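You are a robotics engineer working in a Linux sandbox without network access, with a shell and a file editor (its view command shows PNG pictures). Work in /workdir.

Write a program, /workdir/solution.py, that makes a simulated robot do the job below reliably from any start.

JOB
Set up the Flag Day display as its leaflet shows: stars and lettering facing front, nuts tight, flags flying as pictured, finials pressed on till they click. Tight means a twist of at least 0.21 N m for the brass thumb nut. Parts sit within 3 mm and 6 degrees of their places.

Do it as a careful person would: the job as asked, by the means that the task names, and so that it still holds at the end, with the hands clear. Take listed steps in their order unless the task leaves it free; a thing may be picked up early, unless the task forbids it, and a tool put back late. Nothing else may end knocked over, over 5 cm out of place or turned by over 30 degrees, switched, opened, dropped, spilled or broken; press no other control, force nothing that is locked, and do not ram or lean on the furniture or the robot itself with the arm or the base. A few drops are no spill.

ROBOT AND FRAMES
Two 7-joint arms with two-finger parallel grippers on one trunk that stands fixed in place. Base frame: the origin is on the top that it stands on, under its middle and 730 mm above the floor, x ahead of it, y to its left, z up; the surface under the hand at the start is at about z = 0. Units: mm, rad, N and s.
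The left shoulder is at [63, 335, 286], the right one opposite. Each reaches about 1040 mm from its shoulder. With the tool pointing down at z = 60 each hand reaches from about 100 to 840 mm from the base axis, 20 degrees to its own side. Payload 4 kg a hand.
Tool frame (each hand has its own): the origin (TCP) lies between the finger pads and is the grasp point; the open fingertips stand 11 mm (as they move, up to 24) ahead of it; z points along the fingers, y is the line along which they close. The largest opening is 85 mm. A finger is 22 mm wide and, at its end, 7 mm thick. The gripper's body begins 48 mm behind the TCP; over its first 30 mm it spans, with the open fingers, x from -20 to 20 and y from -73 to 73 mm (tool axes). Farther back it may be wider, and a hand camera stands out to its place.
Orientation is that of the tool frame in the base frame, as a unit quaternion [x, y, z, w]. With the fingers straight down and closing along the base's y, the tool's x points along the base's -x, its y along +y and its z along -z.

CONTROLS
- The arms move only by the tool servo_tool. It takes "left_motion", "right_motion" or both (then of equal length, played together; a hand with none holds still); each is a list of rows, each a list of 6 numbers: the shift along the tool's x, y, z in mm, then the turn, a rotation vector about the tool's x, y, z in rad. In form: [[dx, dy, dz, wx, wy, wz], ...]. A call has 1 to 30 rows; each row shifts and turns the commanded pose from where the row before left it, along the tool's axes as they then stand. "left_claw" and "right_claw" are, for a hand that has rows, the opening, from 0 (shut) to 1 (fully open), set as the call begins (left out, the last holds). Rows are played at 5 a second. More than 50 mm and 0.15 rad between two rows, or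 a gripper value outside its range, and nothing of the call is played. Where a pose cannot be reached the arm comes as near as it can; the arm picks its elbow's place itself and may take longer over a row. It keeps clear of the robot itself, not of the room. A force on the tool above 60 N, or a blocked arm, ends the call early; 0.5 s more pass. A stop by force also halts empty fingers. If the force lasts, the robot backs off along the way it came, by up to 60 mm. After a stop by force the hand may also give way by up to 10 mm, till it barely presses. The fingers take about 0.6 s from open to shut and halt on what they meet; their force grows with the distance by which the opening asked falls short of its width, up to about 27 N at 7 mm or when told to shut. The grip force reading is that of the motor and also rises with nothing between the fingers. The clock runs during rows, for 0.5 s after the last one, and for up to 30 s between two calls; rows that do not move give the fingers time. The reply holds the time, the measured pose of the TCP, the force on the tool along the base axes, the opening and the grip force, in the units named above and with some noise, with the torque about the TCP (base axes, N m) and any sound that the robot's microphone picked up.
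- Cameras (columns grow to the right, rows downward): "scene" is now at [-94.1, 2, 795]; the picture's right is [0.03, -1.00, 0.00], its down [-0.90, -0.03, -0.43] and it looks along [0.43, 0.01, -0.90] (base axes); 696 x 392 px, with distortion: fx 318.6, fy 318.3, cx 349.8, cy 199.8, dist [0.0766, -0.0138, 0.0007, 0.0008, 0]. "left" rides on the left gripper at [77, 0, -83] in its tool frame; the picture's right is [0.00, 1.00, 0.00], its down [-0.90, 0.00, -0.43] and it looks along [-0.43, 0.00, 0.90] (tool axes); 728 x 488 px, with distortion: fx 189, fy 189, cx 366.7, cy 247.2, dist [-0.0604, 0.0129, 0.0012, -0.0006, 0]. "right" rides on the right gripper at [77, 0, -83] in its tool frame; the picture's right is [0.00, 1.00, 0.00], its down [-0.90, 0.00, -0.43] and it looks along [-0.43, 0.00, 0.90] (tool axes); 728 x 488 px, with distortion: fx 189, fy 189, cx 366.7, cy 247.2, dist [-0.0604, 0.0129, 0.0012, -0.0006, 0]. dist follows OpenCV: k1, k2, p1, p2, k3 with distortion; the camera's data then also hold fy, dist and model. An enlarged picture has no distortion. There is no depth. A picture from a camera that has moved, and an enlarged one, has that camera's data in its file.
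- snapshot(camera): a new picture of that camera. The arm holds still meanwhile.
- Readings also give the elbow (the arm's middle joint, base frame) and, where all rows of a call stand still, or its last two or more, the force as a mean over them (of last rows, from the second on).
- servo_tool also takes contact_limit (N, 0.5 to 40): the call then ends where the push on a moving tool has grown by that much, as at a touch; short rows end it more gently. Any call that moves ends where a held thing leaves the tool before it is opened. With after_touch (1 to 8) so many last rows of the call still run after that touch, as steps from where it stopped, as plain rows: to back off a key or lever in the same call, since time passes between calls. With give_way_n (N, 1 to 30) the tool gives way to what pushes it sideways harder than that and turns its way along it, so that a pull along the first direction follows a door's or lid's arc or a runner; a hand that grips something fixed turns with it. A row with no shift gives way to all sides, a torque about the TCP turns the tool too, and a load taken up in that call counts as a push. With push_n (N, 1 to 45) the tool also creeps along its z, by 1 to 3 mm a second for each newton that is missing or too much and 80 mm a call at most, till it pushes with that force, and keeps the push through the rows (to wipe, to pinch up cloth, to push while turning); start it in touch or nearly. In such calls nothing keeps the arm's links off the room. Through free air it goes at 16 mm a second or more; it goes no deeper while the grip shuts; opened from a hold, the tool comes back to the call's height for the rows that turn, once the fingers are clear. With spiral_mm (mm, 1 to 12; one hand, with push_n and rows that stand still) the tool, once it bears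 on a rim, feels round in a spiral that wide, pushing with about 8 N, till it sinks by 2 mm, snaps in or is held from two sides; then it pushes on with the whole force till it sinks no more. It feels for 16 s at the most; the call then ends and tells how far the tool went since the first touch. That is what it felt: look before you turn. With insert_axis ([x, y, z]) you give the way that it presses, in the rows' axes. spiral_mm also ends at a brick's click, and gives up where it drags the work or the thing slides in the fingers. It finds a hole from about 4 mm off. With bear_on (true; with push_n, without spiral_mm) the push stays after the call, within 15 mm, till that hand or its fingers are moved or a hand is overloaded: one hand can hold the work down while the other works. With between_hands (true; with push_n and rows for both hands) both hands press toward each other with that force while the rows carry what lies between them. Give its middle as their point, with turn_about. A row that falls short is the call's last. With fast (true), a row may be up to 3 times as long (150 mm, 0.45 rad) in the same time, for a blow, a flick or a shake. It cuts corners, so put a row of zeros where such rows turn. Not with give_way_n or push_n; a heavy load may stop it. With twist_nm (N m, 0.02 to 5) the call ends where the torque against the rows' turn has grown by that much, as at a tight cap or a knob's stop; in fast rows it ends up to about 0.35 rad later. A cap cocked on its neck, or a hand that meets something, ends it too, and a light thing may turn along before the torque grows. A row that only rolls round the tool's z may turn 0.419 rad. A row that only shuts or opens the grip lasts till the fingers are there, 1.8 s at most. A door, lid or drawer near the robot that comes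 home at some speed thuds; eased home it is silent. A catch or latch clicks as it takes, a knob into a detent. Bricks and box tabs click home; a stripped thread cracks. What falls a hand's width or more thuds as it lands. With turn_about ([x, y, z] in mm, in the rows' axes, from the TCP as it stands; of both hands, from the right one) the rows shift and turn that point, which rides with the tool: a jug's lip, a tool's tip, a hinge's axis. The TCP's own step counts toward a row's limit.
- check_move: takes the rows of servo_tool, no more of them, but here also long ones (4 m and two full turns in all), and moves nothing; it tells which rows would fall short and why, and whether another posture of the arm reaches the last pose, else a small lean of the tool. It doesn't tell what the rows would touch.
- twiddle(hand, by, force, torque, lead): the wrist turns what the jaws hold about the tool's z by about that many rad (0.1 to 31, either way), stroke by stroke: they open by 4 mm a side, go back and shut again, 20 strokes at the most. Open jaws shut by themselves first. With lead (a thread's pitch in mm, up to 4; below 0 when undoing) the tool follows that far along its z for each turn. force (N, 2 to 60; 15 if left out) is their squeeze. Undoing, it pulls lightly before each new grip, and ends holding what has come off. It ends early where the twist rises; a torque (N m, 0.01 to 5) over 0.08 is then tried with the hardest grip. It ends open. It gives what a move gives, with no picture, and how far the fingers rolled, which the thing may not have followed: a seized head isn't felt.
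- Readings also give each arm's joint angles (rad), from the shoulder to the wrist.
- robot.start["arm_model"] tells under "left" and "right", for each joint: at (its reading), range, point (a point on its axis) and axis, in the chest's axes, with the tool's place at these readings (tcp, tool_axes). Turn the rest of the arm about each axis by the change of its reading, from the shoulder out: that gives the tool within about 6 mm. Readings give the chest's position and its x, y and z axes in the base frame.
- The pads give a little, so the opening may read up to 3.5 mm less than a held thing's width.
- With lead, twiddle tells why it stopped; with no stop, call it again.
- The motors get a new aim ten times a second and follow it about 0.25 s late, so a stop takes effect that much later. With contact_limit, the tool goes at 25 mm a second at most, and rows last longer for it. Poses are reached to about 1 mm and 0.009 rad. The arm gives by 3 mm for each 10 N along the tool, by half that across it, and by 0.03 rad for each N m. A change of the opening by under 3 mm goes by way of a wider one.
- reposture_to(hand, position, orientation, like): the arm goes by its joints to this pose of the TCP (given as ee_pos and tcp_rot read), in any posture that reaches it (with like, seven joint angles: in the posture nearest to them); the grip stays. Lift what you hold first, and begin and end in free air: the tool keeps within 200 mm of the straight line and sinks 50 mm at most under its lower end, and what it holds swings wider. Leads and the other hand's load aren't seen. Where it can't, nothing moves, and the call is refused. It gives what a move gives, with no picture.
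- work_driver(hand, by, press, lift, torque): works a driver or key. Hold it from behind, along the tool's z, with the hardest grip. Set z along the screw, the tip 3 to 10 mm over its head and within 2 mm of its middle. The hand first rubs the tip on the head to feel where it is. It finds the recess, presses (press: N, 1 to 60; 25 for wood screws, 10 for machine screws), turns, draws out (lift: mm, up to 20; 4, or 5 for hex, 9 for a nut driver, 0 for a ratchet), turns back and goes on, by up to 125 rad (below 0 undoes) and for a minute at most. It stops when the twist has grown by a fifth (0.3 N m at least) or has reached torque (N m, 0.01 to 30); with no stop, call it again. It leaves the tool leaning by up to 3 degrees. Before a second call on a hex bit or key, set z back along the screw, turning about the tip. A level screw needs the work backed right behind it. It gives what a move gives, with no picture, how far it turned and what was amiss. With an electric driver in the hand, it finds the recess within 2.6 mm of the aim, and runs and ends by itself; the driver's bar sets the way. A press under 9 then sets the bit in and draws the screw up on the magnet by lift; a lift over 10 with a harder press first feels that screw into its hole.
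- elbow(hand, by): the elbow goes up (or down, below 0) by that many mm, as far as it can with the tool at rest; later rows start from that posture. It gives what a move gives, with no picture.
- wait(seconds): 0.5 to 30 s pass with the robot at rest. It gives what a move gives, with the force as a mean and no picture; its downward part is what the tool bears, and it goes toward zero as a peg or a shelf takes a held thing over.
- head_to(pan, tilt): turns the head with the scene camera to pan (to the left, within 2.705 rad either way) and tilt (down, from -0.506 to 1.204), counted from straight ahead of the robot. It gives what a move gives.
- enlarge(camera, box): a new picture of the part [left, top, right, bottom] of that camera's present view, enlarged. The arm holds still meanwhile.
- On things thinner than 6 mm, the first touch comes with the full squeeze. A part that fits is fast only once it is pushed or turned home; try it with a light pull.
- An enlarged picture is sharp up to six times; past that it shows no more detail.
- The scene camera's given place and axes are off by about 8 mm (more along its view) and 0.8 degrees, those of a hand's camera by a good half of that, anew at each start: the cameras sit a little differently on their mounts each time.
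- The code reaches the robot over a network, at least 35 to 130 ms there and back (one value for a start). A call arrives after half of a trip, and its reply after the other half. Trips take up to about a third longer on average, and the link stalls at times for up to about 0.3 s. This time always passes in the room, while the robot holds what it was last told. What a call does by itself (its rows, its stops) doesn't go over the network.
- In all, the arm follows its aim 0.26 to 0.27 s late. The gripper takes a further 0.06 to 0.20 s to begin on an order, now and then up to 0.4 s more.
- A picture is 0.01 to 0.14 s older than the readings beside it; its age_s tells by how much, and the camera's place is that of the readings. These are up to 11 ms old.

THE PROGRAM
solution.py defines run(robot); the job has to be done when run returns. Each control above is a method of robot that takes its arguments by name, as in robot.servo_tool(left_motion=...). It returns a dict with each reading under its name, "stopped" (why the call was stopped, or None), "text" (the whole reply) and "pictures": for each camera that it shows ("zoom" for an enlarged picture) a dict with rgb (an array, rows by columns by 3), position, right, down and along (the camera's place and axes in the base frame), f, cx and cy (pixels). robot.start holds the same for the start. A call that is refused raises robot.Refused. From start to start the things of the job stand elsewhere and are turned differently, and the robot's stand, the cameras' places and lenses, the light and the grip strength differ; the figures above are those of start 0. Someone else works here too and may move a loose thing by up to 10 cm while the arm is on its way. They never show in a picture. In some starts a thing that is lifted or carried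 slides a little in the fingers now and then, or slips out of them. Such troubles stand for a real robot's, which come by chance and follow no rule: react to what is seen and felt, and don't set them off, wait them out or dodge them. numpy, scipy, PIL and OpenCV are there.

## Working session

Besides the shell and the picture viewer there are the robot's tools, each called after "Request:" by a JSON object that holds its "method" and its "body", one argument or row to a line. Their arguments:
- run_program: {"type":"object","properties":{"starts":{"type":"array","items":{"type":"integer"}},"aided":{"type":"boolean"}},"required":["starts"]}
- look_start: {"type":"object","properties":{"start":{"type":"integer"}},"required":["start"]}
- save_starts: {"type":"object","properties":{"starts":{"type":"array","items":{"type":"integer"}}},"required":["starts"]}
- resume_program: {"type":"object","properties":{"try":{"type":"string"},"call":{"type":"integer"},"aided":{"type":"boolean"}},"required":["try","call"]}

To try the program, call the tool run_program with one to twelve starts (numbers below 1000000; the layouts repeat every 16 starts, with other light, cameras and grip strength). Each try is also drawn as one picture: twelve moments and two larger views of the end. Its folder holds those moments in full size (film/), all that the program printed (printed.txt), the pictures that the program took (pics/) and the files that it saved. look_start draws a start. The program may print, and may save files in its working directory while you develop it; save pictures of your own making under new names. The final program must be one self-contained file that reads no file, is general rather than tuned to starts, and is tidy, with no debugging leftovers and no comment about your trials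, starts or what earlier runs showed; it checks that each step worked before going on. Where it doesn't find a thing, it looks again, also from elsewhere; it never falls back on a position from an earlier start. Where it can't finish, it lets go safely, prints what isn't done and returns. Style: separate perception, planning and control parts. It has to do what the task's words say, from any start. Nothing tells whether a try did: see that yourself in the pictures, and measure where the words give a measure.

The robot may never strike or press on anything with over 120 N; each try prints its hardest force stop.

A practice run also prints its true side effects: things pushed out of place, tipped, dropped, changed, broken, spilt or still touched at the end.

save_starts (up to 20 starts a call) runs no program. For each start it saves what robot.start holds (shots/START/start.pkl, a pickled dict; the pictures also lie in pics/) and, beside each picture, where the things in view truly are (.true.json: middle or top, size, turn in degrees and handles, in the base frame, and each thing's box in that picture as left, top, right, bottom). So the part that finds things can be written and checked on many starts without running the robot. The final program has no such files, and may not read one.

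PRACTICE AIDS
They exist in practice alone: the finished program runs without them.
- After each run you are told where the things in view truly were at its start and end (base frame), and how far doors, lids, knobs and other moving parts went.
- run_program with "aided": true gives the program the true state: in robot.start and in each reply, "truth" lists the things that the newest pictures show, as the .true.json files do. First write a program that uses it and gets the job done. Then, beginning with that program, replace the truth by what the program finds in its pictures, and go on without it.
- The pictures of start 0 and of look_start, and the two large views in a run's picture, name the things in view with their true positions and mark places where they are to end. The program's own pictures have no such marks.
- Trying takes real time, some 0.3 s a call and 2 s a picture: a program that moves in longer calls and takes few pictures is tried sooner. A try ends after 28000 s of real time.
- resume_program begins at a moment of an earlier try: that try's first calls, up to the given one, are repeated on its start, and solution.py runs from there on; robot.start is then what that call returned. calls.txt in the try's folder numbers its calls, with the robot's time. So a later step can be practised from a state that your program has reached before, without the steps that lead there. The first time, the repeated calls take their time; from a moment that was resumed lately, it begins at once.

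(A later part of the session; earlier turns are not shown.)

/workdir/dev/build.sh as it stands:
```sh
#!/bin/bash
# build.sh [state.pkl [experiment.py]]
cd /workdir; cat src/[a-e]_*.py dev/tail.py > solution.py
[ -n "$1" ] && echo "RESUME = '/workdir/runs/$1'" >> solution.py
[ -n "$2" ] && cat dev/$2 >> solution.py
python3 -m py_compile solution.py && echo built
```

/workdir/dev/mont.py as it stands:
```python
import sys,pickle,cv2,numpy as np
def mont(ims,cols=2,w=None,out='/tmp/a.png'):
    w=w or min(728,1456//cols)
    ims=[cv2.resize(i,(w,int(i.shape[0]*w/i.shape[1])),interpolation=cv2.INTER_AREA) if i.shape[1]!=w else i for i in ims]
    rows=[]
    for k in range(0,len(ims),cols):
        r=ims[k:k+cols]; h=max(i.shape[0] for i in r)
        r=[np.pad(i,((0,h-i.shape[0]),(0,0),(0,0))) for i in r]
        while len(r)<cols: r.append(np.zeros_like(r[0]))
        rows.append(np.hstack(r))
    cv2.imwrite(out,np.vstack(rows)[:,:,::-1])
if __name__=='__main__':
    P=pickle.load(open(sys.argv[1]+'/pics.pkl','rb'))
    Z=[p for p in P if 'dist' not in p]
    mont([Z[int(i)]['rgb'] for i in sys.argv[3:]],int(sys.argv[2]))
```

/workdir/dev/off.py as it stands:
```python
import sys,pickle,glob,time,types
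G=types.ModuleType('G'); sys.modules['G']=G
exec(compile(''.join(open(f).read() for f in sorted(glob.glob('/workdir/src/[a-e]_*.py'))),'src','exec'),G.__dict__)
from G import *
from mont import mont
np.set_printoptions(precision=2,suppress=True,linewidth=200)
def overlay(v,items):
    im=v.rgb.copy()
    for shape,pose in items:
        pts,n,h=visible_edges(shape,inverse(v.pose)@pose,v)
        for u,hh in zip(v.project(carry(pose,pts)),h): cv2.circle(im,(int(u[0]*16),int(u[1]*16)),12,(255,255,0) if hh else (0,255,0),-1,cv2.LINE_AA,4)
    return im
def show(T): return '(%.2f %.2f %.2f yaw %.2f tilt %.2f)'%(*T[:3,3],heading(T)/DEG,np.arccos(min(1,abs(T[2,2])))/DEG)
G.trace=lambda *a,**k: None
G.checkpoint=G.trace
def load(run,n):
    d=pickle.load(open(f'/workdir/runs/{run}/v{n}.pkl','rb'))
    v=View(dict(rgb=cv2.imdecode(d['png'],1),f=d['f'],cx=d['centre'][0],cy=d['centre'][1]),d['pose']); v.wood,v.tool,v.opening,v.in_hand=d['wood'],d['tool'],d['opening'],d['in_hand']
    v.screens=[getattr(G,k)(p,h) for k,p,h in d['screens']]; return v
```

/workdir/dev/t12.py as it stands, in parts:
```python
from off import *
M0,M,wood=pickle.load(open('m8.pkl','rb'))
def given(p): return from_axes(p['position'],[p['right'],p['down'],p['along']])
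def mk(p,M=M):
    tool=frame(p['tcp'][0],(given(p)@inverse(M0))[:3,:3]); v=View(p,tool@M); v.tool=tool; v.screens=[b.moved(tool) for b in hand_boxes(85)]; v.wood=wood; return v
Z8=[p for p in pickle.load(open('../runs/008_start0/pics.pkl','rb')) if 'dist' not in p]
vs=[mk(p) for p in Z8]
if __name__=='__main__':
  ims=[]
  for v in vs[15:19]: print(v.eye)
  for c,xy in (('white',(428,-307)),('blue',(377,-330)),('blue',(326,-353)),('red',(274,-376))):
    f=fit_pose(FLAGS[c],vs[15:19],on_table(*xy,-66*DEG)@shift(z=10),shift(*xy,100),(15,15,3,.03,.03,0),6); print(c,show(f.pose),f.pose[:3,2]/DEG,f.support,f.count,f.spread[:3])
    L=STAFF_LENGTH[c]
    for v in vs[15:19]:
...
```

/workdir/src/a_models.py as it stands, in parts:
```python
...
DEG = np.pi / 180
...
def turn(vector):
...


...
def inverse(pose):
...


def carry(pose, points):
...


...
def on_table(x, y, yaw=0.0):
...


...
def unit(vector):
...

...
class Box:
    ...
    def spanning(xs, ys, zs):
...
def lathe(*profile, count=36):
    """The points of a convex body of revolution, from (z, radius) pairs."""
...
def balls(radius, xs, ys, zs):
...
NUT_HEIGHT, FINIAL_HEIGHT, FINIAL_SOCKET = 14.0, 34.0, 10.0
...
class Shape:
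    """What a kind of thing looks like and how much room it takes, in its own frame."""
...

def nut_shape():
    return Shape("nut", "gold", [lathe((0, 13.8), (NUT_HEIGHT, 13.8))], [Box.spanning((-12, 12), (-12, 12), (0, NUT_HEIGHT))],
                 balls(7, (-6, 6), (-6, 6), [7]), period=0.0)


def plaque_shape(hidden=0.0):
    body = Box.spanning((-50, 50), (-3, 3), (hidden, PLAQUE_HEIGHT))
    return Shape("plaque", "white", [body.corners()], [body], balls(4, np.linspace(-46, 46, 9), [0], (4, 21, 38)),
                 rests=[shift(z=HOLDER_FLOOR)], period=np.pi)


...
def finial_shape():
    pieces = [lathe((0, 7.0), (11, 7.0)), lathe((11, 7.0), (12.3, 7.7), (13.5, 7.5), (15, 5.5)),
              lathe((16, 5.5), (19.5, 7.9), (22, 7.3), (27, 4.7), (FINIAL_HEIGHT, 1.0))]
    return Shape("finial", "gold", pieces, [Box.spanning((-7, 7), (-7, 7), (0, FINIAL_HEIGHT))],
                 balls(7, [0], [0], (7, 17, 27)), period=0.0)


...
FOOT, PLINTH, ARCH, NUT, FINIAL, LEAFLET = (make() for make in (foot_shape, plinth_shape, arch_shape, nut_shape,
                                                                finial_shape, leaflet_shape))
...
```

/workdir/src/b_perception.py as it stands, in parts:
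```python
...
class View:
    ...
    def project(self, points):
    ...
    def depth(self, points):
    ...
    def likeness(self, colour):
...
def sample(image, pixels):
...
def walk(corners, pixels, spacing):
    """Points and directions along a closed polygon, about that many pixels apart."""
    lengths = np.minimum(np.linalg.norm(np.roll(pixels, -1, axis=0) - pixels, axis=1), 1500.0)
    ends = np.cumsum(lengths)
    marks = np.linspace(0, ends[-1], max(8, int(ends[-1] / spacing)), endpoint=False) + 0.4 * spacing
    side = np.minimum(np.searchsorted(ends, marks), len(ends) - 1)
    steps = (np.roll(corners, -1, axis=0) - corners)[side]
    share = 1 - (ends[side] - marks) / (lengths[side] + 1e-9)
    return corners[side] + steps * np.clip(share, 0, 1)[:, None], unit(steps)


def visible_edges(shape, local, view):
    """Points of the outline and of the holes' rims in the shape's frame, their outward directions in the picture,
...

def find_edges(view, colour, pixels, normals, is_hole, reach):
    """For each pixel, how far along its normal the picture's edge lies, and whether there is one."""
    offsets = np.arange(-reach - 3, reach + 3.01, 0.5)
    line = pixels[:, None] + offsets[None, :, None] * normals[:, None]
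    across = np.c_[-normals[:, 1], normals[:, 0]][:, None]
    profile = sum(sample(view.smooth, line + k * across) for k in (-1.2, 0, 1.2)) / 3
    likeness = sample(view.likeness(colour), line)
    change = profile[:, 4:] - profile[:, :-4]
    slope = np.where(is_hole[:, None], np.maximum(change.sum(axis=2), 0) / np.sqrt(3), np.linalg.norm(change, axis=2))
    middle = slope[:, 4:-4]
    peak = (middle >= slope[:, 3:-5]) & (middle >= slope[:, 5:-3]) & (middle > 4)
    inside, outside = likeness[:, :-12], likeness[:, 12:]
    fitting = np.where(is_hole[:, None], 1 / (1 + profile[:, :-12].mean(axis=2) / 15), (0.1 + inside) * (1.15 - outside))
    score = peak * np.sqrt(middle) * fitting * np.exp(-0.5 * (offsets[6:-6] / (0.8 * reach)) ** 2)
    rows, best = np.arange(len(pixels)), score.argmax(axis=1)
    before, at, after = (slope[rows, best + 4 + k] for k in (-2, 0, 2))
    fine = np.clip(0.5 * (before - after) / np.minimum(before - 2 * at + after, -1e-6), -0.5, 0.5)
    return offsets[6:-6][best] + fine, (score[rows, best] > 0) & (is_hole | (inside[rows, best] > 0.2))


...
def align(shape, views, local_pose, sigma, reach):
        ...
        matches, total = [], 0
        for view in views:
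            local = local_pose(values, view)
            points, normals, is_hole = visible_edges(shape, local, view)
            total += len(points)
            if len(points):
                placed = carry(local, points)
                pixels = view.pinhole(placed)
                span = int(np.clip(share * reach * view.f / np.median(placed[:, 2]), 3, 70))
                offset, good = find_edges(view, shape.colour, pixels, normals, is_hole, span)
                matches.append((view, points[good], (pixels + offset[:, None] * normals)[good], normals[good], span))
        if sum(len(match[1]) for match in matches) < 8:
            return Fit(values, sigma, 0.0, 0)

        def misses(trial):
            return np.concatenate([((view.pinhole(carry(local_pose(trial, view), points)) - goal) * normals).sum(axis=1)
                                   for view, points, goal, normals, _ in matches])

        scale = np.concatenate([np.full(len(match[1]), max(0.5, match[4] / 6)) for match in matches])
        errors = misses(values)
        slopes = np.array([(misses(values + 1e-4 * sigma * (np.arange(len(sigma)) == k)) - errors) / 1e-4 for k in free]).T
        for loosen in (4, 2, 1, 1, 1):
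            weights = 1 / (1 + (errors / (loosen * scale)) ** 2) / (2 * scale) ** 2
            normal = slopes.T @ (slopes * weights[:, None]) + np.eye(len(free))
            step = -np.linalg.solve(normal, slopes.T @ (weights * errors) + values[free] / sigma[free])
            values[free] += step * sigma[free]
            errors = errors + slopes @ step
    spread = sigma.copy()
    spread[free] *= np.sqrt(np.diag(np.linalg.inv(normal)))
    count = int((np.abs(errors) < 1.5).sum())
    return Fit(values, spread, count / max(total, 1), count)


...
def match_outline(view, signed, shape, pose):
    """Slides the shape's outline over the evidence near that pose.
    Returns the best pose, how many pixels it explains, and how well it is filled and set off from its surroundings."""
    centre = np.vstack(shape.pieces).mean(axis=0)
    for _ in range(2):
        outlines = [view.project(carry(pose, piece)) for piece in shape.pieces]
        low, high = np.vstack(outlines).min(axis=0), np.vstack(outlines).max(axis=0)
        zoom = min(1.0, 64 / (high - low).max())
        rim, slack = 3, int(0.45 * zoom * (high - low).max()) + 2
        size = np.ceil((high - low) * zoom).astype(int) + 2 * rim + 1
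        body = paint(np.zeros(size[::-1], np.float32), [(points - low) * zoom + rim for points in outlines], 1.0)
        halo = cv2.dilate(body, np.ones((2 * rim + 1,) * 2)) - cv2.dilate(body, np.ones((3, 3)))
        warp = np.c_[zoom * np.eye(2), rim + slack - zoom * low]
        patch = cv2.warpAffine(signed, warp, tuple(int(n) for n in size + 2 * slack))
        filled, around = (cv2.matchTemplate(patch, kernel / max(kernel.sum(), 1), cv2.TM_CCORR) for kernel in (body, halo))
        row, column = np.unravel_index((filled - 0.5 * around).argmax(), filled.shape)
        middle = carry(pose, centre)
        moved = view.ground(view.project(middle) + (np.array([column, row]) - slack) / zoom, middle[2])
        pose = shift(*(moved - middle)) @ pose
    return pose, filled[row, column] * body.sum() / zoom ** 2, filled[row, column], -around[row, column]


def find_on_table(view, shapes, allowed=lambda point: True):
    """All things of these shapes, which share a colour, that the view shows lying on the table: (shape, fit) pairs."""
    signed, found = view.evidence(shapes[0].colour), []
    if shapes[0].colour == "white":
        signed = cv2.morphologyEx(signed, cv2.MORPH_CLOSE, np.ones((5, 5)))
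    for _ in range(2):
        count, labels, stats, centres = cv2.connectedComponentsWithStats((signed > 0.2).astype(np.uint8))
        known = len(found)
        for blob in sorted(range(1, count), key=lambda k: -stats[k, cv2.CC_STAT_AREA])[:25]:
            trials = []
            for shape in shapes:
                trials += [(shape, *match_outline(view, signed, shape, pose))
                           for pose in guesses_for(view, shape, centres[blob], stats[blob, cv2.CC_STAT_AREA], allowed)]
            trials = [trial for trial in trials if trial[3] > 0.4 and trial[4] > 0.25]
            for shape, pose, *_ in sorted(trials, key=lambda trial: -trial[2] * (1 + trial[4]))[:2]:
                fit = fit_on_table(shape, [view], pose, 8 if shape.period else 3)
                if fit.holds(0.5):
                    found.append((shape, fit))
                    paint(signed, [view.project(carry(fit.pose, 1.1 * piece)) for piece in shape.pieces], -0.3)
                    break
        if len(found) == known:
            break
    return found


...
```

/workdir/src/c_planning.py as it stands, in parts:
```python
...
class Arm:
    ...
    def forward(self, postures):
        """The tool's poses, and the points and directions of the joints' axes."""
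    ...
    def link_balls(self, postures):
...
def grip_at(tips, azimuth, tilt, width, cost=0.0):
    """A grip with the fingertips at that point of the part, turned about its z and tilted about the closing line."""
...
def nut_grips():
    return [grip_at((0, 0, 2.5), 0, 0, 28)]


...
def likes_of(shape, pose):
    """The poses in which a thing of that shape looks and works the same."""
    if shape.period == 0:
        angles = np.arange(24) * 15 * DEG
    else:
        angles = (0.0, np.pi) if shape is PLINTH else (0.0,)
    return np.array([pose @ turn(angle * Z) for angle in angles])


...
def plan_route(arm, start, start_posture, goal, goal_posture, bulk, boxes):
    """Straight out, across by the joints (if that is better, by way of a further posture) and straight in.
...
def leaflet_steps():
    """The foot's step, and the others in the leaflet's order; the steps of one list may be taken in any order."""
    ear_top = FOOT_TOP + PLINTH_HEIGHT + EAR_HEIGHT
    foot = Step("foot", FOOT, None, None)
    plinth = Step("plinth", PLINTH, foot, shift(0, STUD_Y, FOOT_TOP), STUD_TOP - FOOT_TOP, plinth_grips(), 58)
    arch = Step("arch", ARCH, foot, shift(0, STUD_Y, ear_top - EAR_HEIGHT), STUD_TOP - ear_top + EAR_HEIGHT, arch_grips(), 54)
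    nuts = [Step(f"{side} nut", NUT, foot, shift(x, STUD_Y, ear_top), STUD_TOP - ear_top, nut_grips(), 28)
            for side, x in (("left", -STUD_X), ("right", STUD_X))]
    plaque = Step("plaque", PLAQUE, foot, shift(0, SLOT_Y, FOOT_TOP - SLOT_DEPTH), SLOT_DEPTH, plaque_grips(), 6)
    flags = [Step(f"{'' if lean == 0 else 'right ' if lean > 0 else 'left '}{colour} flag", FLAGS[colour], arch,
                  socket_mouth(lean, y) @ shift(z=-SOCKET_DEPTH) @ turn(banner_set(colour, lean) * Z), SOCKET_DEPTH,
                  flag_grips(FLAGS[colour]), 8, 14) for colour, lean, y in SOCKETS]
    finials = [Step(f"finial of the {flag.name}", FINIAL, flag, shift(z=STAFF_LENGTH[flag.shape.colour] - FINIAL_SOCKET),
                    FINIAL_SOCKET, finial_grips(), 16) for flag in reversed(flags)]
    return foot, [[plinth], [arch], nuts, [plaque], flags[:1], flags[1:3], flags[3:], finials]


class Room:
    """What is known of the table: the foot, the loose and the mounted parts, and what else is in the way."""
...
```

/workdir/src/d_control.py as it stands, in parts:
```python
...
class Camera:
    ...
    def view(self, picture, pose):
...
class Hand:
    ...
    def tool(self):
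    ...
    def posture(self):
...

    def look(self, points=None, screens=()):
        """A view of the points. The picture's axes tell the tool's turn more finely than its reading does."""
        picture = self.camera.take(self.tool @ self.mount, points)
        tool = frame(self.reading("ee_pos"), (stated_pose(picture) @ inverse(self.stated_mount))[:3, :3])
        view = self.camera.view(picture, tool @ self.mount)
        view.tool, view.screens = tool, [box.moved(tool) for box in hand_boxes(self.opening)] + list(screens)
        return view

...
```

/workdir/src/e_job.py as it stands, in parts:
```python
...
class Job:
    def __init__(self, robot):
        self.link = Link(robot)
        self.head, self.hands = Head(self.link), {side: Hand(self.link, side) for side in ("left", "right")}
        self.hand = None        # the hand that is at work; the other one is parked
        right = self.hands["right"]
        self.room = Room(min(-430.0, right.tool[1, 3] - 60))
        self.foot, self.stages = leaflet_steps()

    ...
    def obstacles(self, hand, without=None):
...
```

View /tmp/a.png

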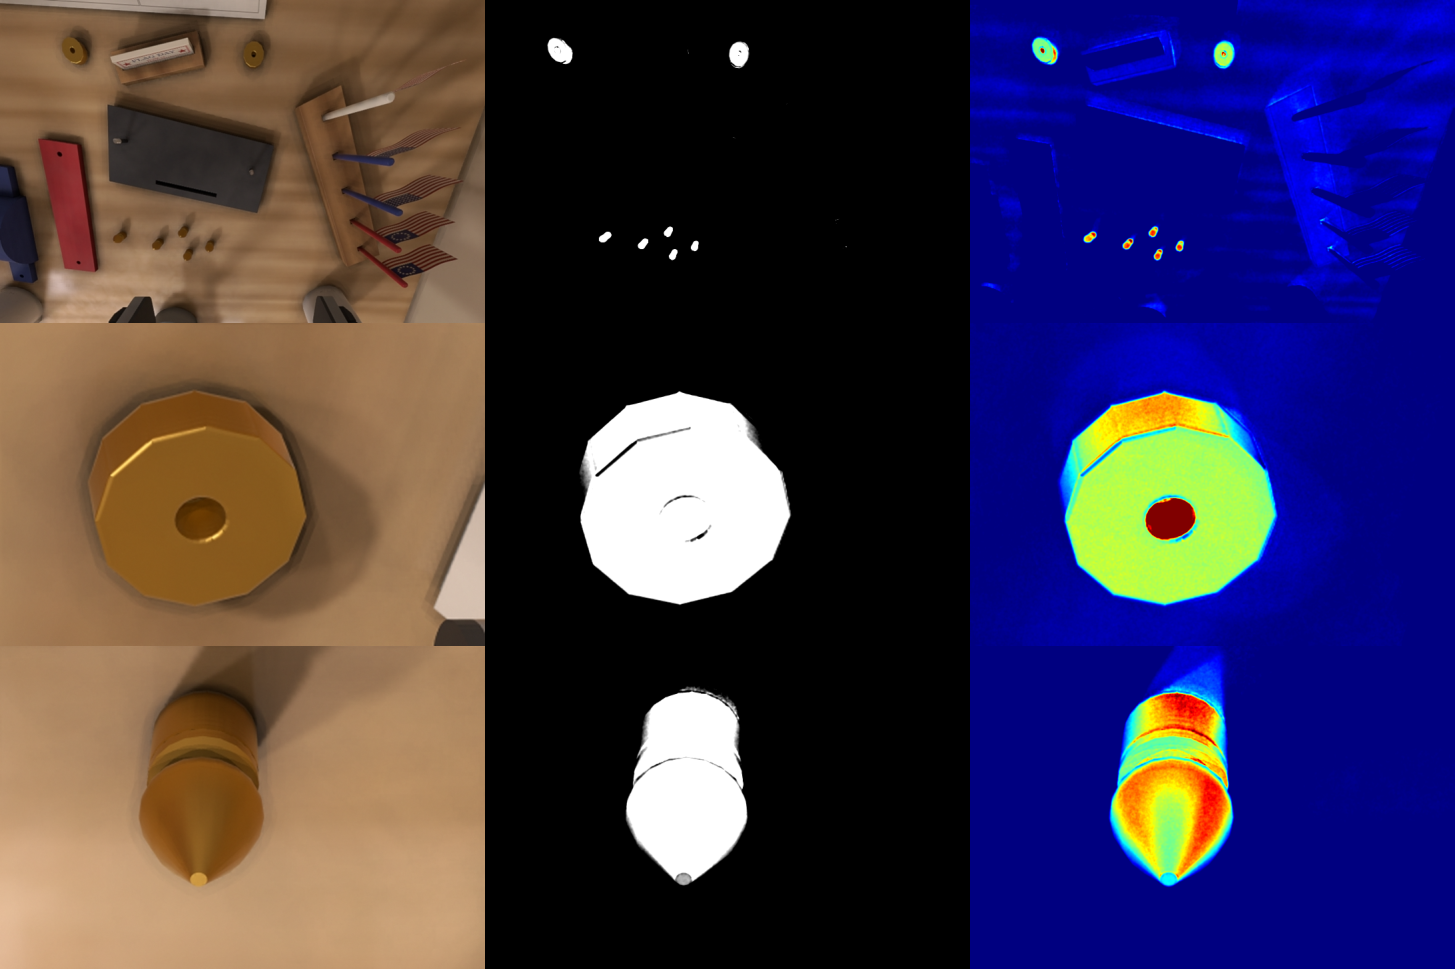

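```bash
cd /workdir; python3 - <<'E'
p='src/b_perception.py'; s=open(p).read()
s=s.replace("        zoom = min(1.0, 64 / (high - low).max())\n        rim, slack = 3, int(0.45 * zoom * (high - low).max()) + 2","        zoom, rim, slack = 72 / (high - low).max(), 6, 34")
s=s.replace("cv2.dilate(body, np.ones((3, 3)))","cv2.dilate(body, np.ones((5, 5)))")
s=s.replace("trial[3] > 0.4 and trial[4] > 0.25","trial[3] > 0.25 and trial[4] > 0.25")
s=s.replace("max(8, int(ends[-1] / spacing))","max(20, int(ends[-1] / spacing))").replace("endpoint=False) + 0.4 * spacing","endpoint=False) + 0.01 * ends[-1]")
s=s.replace("    side = np.minimum(np.searchsorted(ends, marks), len(ends) - 1)","    marks %= ends[-1] + 1e-9\n    side = np.minimum(np.searchsorted(ends, marks), len(ends) - 1)")
s=s.replace('''                span = int(np.clip(share * reach * view.f / np.median(placed[:, 2]), 3, 70))
''','''                span = int(np.clip(max(share * reach, 0.7) * view.f / np.median(placed[:, 2]), 3, 70))
''')
s=s.replace("np.full(len(match[1]), max(0.5, match[4] / 6))","np.full(len(match[1]), match[4] / 6)")
s=s.replace("count = int((np.abs(errors) < 1.5).sum())","count = int((np.abs(errors) < 3 * scale).sum())")
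open(p,'w').write(s)
E
cd dev; cat > t15.py <<'E'
from t12 import *
ims=[]
for v,sh in ((vs[9],FINIAL),(vs[10],FINIAL),(vs[14],NUT),(vs[12],NUT)):
    R=find_on_table(v,[NUT,FINIAL]); print([(s.name,show(f.pose),round(f.support,2),f.count) for s,f in R]); ims.append(overlay(v,[(s,f.pose) for s,f in R]))
mont(ims,2)
E
python3 t15.py
```

```text
[('finial', '(205.24 5.28 -0.00 yaw 0.00 tilt 0.00)', 0.51, 70)]
[('finial', '(205.69 5.36 -0.00 yaw 0.00 tilt 0.00)', 0.78, 120)]
[]
[('nut', '(487.72 -168.97 0.00 yaw 0.00 tilt 0.00)', 0.56, 123)]
```

View /tmp/a.png

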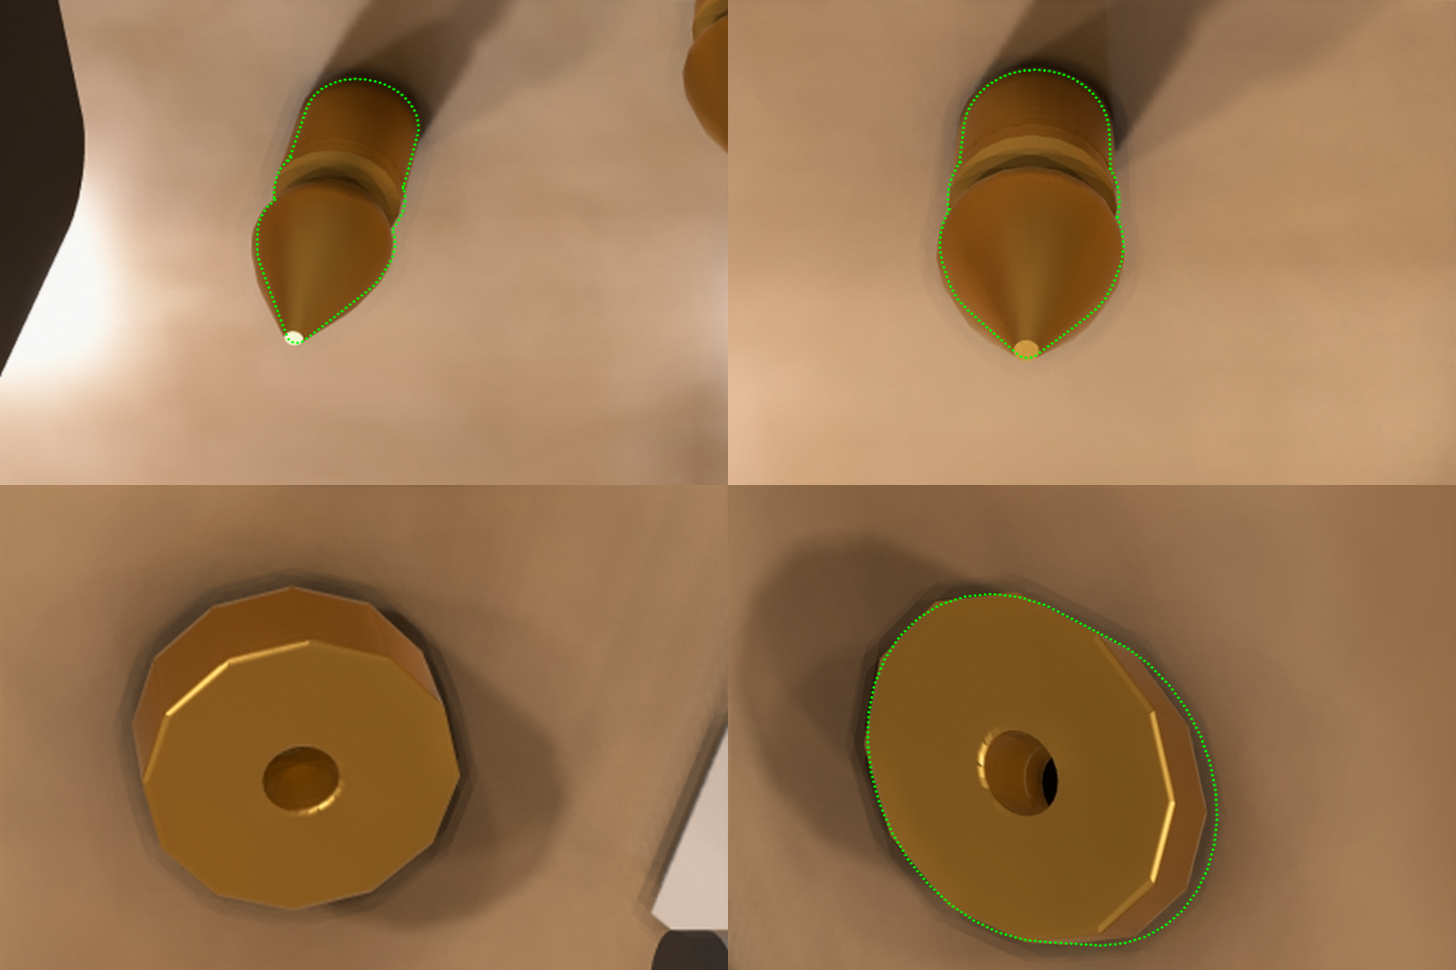

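```bash
cd /workdir/dev; cat > shapefit.py <<'E'
from off import *
from scipy.optimize import least_squares
def shapefit(make,p0,views,pose_of,sig,iters=(2,1.2,.8,.6,.5)):
    """make(p)->Shape ; pose_of(p,k)->pose in view k ; signed distance of found edge points to the model's silhouette"""
    p=np.array(p0,float); sig=np.array(sig,float)
    for reach in iters:
        E=[]
        for k,v in enumerate(views):
            sh=make(p); T=pose_of(p,k); pts,n,h=visible_edges(sh,inverse(v.pose)@T,v); pts,n=pts[~h],n[~h]; W=carry(T,pts); u=v.project(W); s=v.f/np.median(v.depth(W))
            o,g=find_edges(v,sh.colour,u,n,h[~h],int(max(3,reach*s))); E.append(((u+o[:,None]*n)[g],s))
        def res(x):
            q=p0+x*sig; sh=make(q); out=[]
            for k,v in enumerate(views):
                d=np.full(len(E[k][0]),1e9)
                for pc in sh.pieces:
                    u=v.project(carry(pose_of(q,k),pc)); H=u[cv2.convexHull(u.astype(np.float32),returnPoints=False).ravel()]
                    t=unit(np.roll(H,-1,0)-H); n=np.c_[t[:,1],-t[:,0]]; n*=np.sign(((H-H.mean(0))*n).sum())
                    d=np.minimum(d,((E[k][0][:,None]-H)*n).sum(2).max(1))
                out.append(d/E[k][1]/.08)
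            return np.concatenate(out+[x])
        r=least_squares(res,(p-p0)/sig,loss='cauchy',diff_step=None,x_scale=1.,jac='3-point'); p=p0+r.x*sig
    print(np.round(p,2),'median |res| mm',np.median(np.abs(r.fun))*.08); return p
E
cat > t16.py <<'E'
from t12 import *; from shapefit import *
def nut(p): return Shape('nut','gold',[lathe((p[3],p[4]-p[6]),(p[3]+p[6],p[4]),(p[5]-p[6],p[4]),(p[5],p[4]-p[6]),count=12)],[])
for y in (0,.13,.26,.39): p=shapefit(nut,np.array([487.5,-169,y,4,14,14,.4]),[vs[12],vs[14]],lambda p,k:on_table(*p[:3]),[1,1,.3,2,1,.05,.3])
ims=[overlay(v,[(nut(p),on_table(*p[:3]))]) for v in (vs[12],vs[14])]
def fin(p): return Shape('f','gold',[lathe((0,p[2]),(11,p[2])),lathe((11,p[2]),(12.3,p[3]),(13.5,p[4]),(15,5.5)),lathe((16,5.5),(18,p[5]),(20,p[6]),(23,p[7]),(27,p[8]),(31,p[9]),(34,p[10]))],[])
p=shapefit(fin,np.array([205.7,5.3,7,7.7,7.5,7.5,7.9,7.1,5,2.9,1]),[vs[9],vs[10]],lambda p,k:on_table(*p[:2]),[1,1]+[.3]*9)
ims+=[overlay(v,[(fin(p),on_table(*p[:2]))]) for v in (vs[9],vs[10])]
mont(ims,2)
E
python3 t16.py
```

```text
[ 487.47 -168.93    0.19    5.2    13.98   15.24    0.35] median |res| mm 0.018267938991913778
[ 487.61 -169.      0.19    5.38   14.04   14.37   -0.  ] median |res| mm 0.034325899909080054
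[ 487.54 -168.96    0.19    5.47   14.01   14.63   -0.  ] median |res| mm 0.02213084573119986
[ 487.58 -168.99    0.19    5.43   14.02   14.52    0.  ] median |res| mm 0.03801361139801907
[205.55   5.37   7.18   7.45   7.49   7.18   7.92   6.46   4.52   2.58   1.13] median |res| mm 0.12273778721977613
```

View /tmp/a.png

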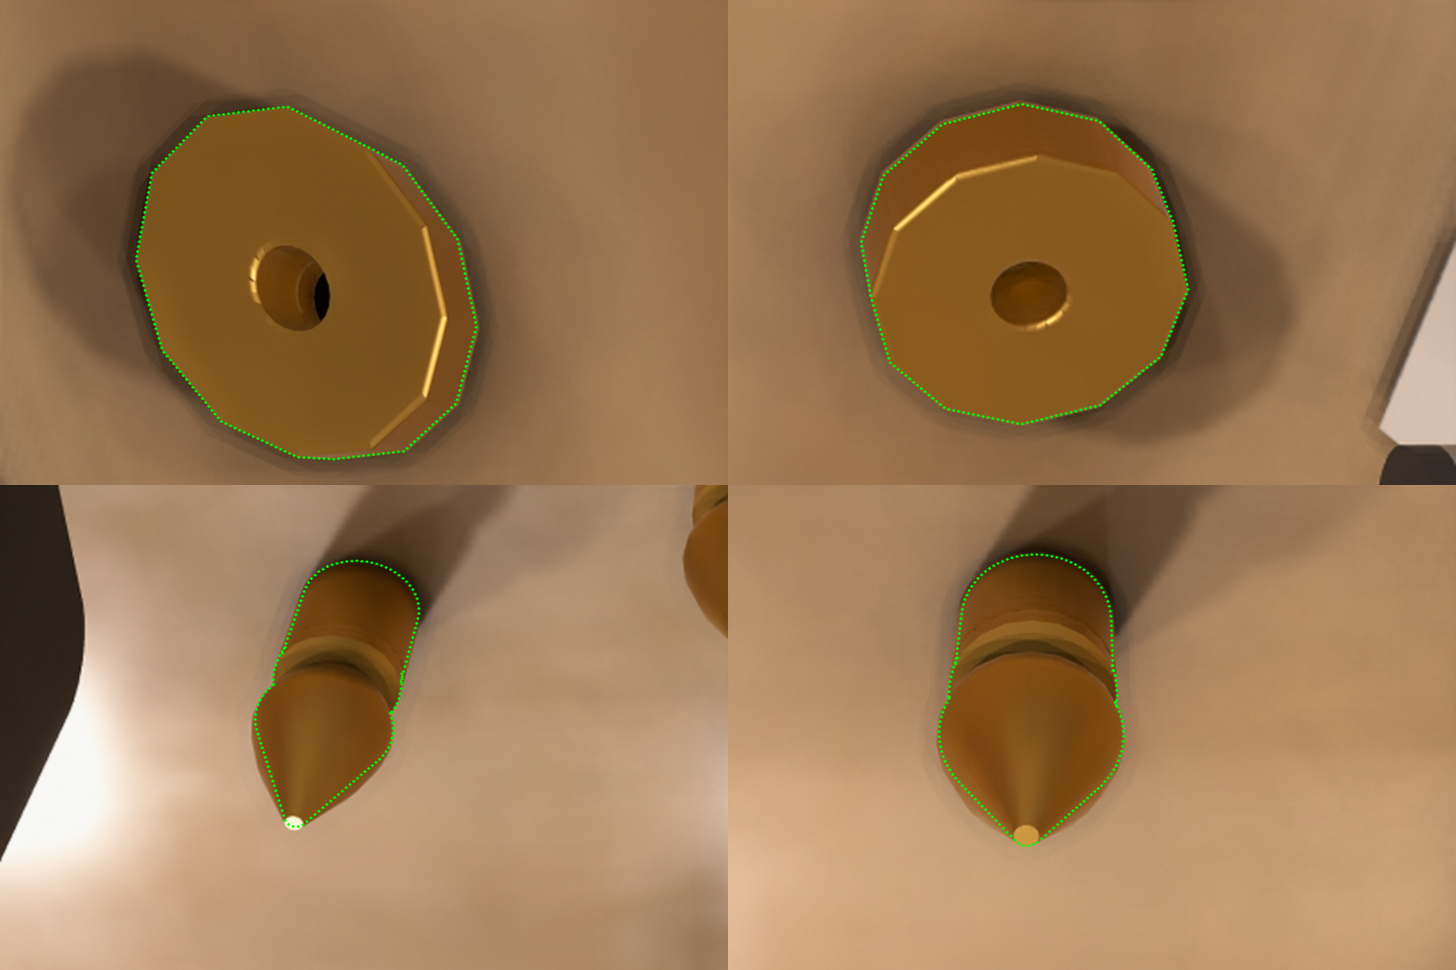

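```bash
cd /workdir; python3 - <<'E'
p='src/b_perception.py'; s=open(p).read()
s=s.replace('''def find_edges(view, colour, pixels, normals, is_hole, reach):
    """For each pixel, how far along its normal the picture's edge lies, and whether there is one."""''','''def find_edges(view, colour, pixels, normals, is_hole, reach, fringe):
    """For each pixel, how far along its normal the picture's edge lies, and whether there is one.
    Colours are judged fringe pixels to either side of the edge, since shiny things mirror their background near it."""''')
s=s.replace("    likeness = sample(view.likeness(colour), line)\n","    inside, outside = (sample(view.likeness(colour), line[:, 6:-6] + k * normals[:, None]) for k in (-fringe, fringe))\n")
s=s.replace("    inside, outside = likeness[:, :-12], likeness[:, 12:]\n","")
s=s.replace('''                span = int(np.clip(max(share * reach, 0.7) * view.f / np.median(placed[:, 2]), 3, 70))
                offset, good = find_edges(view, shape.colour, pixels, normals, is_hole, span)
''','''                per_mm = view.f / np.median(placed[:, 2])
                span = int(np.clip(max(share * reach, 0.7) * per_mm, 3, 70))
                offset, good = find_edges(view, shape.colour, pixels, normals, is_hole, span, max(3.0, 0.9 * per_mm))
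''')
open(p,'w').write(s)
p='src/a_models.py'; s=open(p).read()
s=s.replace("[lathe((0, 13.8), (NUT_HEIGHT, 13.8))]","[lathe((5, 13.7), (NUT_HEIGHT, 13.7))]")
open(p,'w').write(s)
E
cd dev; sed -i 's/int(max(3,reach\*s)))/int(max(3,reach*s)),max(3,.9*s))/' shapefit.py; sed -i 's/^for y in (0,.13,.26,.39)/for y in (.13,)/' t16.py; python3 t16.py
```

```text
[ 487.46 -168.92    0.19    4.87   14.     14.88   -0.  ] median |res| mm 0.01485050003608413
[205.44   5.43   7.49   7.48   7.46   7.2    8.     7.47   5.     3.15   1.04] median |res| mm 0.050566078652419945
```

View /tmp/a.png

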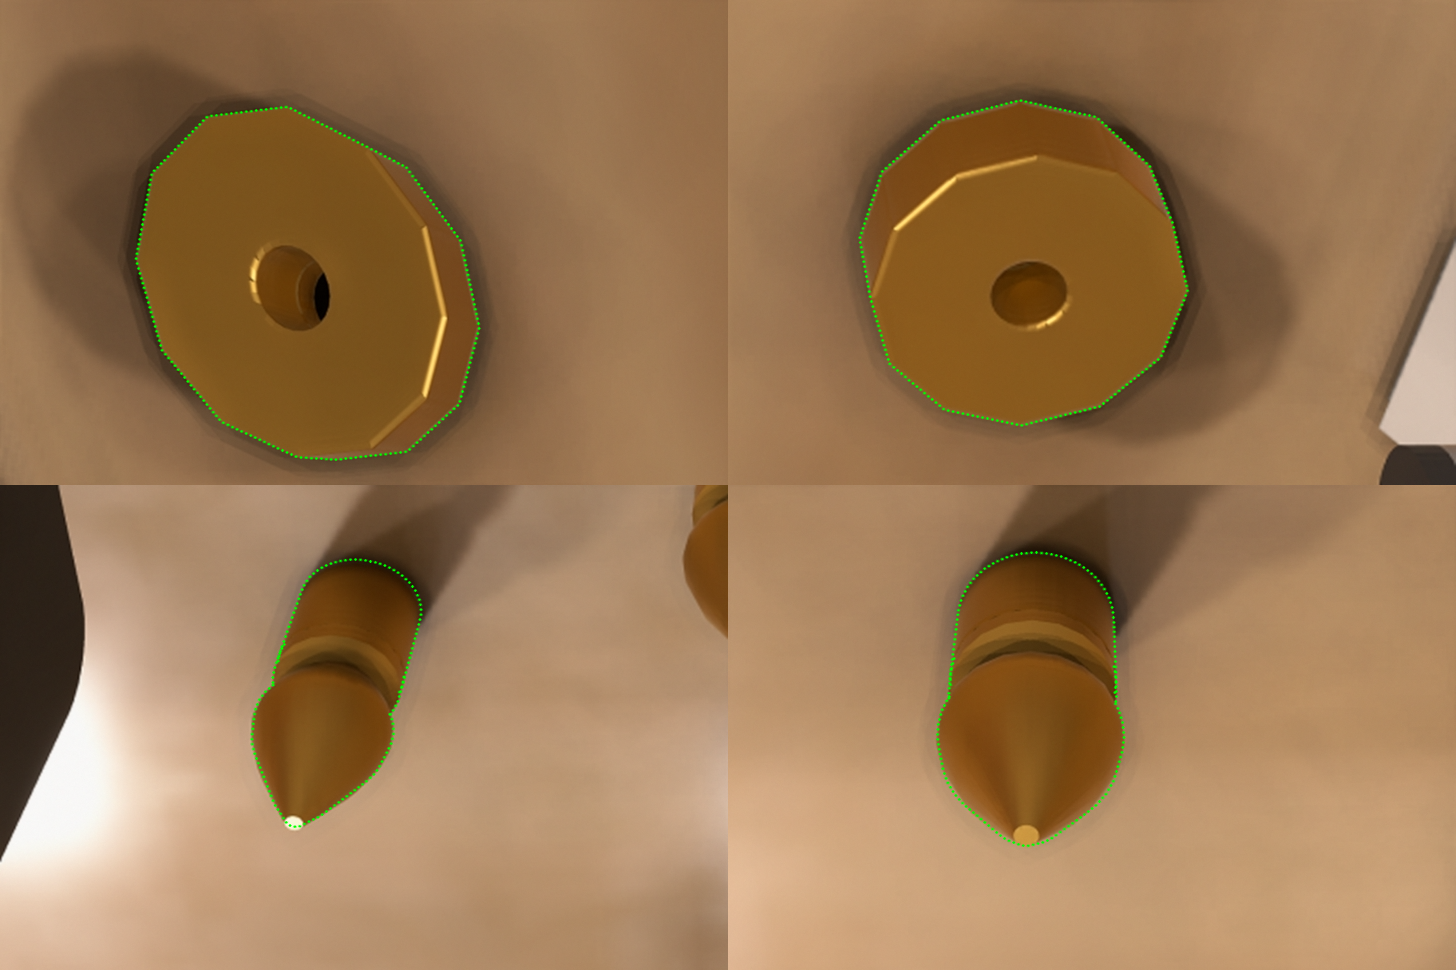

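```bash
cd /workdir; python3 - <<'E'
p='src/a_models.py'; s=open(p).read()
a=s.index('def nut_shape'); b=s.index('def plaque_shape')
s=s[:a]+'''def nut_shape():
    wheel = carry(turn(15 * DEG * Z), lathe((5, 14), (NUT_HEIGHT, 14), count=12))
    return Shape("nut", "gold", [wheel], [Box.spanning((-12, 12), (-12, 12), (0, NUT_HEIGHT))],
                 balls(7, (-6, 6), (-6, 6), [7]), period=30 * DEG)


'''+s[b:]
a=s.index('    pieces = [lathe((0, 7.0)'); b=s.index('    return Shape("finial"')
s=s[:a]+'''    pieces = [lathe((0, 7.5), (13.5, 7.5), (15, 5.5)),
              lathe((16, 5.5), (18, 7.3), (20, 8.0), (23, 7.4), (27, 5.4), (31, 3.1), (FINIAL_HEIGHT, 1.0))]
'''+s[b:]
open(p,'w').write(s)
p='src/c_planning.py'; s=open(p).read()
a=s.index('    if shape.period == 0:'); b=s.index('    return np.array([pose @ turn(angle')
s=s[:a]+'''    count = {FINIAL: 24, NUT: 12, PLINTH: 2}.get(shape, 1)
    angles = np.linspace(0, 2 * np.pi, count, endpoint=False)
'''+s[b:]
s=s.replace("nut_grips(), 28)","nut_grips(), 27)").replace("grip_at((0, 0, 2.5), 0, 0, 28)","grip_at((0, 0, 3), 0, 0, 27)")
open(p,'w').write(s)
E
dev/build.sh
```

```text
built
```

Request:
{"method": "run_program", "body": {
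  "starts": [0]
}}

```text
start 0: the program ran to its end; ended at 8 s after 1 calls; force stops 0; side effects: none; picture: runs/010_start0/film.png
truly, at the start (base frame, mm): cast iron foot middle [348.0, -69.0, 27.0], turned -102.0 degrees; red plinth middle [265.0, 150.0, 6.0], turned -8.0 degrees; starred arch middle [235.0, 265.0, 32.0], turned 169.0 degrees; red-staffed tin flag middle [223.0, -399.0, 84.0], turned -66.0 degrees; blue-staffed tin flag middle [326.0, -353.0, 91.0], turned -66.0 degrees; white-staffed tin flag middle [428.0, -307.0, 99.0], turned -66.0 degrees; blue-staffed tin flag middle [377.0, -330.0, 91.0], turned -66.0 degrees; red-staffed tin flag middle [274.0, -376.0, 84.0], turned -66.0 degrees; flag day plaque middle [482.0, -39.0, 26.0], turned -79.0 degrees; gilt finial middle [220.0, 73.0, 17.0], turned -150.0 degrees; gilt finial middle [184.0, -49.0, 17.0], turned 157.0 degrees; gilt finial middle [206.0, 6.0, 17.0], turned 161.0 degrees; gilt finial middle [202.0, -91.0, 17.0], turned 179.0 degrees; gilt finial middle [230.0, -45.0, 17.0], turned -150.0 degrees; brass thumb nut middle [490.0, 74.0, 7.0], turned -176.0 degrees; brass thumb nut middle [487.0, -169.0, 7.0], turned -169.0 degrees
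truly, at the end (base frame, mm): cast iron foot middle [348.0, -69.0, 27.0], turned -102.0 degrees; red plinth middle [265.0, 150.0, 6.0], turned -8.0 degrees; starred arch middle [235.0, 265.0, 32.0], turned 169.0 degrees; red-staffed tin flag middle [223.0, -399.0, 84.0], turned -66.0 degrees; blue-staffed tin flag middle [326.0, -353.0, 91.0], turned -66.0 degrees; white-staffed tin flag middle [428.0, -307.0, 99.0], turned -66.0 degrees; blue-staffed tin flag middle [377.0, -330.0, 91.0], turned -66.0 degrees; red-staffed tin flag middle [274.0, -376.0, 84.0], turned -66.0 degrees; flag day plaque middle [482.0, -39.0, 26.0], turned -79.0 degrees; gilt finial middle [220.0, 73.0, 17.0], turned -150.0 degrees; gilt finial middle [184.0, -49.0, 17.0], turned 157.0 degrees; gilt finial middle [206.0, 6.0, 17.0], turned 161.0 degrees; gilt finial middle [202.0, -91.0, 17.0], turned 179.0 degrees; gilt finial middle [230.0, -45.0, 17.0], turned -150.0 degrees; brass thumb nut middle [490.0, 74.0, 7.0], turned -176.0 degrees; brass thumb nut middle [487.0, -169.0, 7.0], turned -169.0 degrees
Not done: no clear route for the right arm
```

```bash
cd /workdir; python3 - <<'E'
p='src/e_job.py'; s=open(p).read()
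s=s.replace('''        right = self.hands["right"]
        self.room = Room(min(-430.0, right.tool[1, 3] - 60))
''','''        self.room = Room(min(-430.0, self.hands["right"].rightmost() - 12))
''')
open(p,'w').write(s)
p='src/d_control.py'; s=open(p).read()
s=s.replace('''    def look(self, points=None, screens=()):''','''    def rightmost(self):
        """The least y of the arm and its hand."""
        centres, radii = self.arm.link_balls(self.posture[None])
        bulk = self.bulk()
        return min((centres[0, :, 1] - radii).min(), (carry(self.tool, bulk[:, :3])[:, 1] - bulk[:, 3]).min())

    def look(self, points=None, screens=()):''')
open(p,'w').write(s)
E
cat > dev/t17.py <<'E'
from off import *
class R:
    class Refused(Exception): pass
for k in range(16):
    r=R(); r.start=pickle.load(open(f'/workdir/shots/{k}/start.pkl','rb')); j=Job(r); print(k,round(j.room.right_limit),end=' ')
    for h in j.hands.values():
        q=h.arm.parked; 
        try:
            rt=plan_route(h.arm,h.tool,h.posture,h.arm.forward(q[None])[0][0],q,h.bulk(),j.obstacles(h)); print(h.side,(h.arm.forward(rt)[0][:,:3,3]).round().tolist(),end=' ')
        except Setback as e: print(e,h.posture,end=' ')
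        j.link.readings[h.side+'_joint angles']=q
    print()
E
cd dev; python3 t17.py; cat ../runs/010_start0/log.txt
```

```text
0 -554 left [[544.0, -19.0, 322.0], [210.0, 454.0, 483.0]] right [[417.0, -442.0, 297.0], [255.0, -329.0, 483.0]] 
1 -545 left [[458.0, 44.0, 385.0], [210.0, 454.0, 483.0]] right [[348.0, -300.0, 378.0], [255.0, -329.0, 483.0]] 
2 -437 left [[459.0, -13.0, 387.0], [210.0, 454.0, 483.0]] right [[315.0, -333.0, 309.0], [163.0, -154.0, 548.0], [255.0, -329.0, 483.0]] 
3 -430 left [[414.0, 201.0, 340.0], [210.0, 454.0, 483.0]] right [[436.0, -145.0, 306.0], [254.0, -329.0, 483.0]] 
4 -514 left [[542.0, 27.0, 315.0], [210.0, 454.0, 483.0]] right [[399.0, -375.0, 331.0], [254.0, -329.0, 483.0]] 
5 -529 left [[543.0, 24.0, 318.0], [210.0, 454.0, 483.0]] right [[394.0, -390.0, 328.0], [255.0, -329.0, 483.0]] 
6 -430 left [[434.0, 152.0, 341.0], [210.0, 455.0, 483.0]] right [[383.0, -255.0, 326.0], [255.0, -329.0, 483.0]] 
7 -748 left [[459.0, -24.0, 387.0], [210.0, 454.0, 483.0]] right [[168.0, -636.0, 328.0], [254.0, -329.0, 483.0]] 
8 -533 left [[543.0, 32.0, 293.0], [210.0, 454.0, 483.0]] right [[375.0, -421.0, 381.0], [255.0, -329.0, 483.0]] 
9 -521 left [[542.0, -39.0, 291.0], [237.0, 454.0, 497.0]] right [[484.0, -383.0, 377.0], [255.0, -329.0, 483.0]] 
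10 -503 left [[542.0, 37.0, 320.0], [210.0, 454.0, 483.0]] right [[439.0, -364.0, 374.0], [254.0, -329.0, 483.0]] 
11 -463 left [[459.0, -15.0, 387.0], [210.0, 454.0, 483.0]] right [[262.0, -324.0, 313.0], [255.0, -329.0, 483.0]] 
12 -536 left [[540.0, 56.0, 304.0], [210.0, 455.0, 483.0]] right [[436.0, -397.0, 384.0], [254.0, -329.0, 483.0]] 
13 -675 left [[558.0, -50.0, 319.0], [237.0, 454.0, 497.0]] right [[425.0, -562.0, 290.0], [254.0, -329.0, 483.0]] 
14 -534 left [[460.0, -21.0, 386.0], [210.0, 454.0, 483.0]] right [[423.0, -395.0, 404.0], [255.0, -329.0, 483.0]] 
15 -430 left [[453.0, 78.0, 322.0], [210.0, 454.0, 483.0]] right [[431.0, -332.0, 280.0], [255.0, -329.0, 483.0]] 
1 repos  l t8 p[210.0, 453.9, 483.1] F[0.7, 0.2, 0.1] w85.3 dq0.04 
END real 7 s
```

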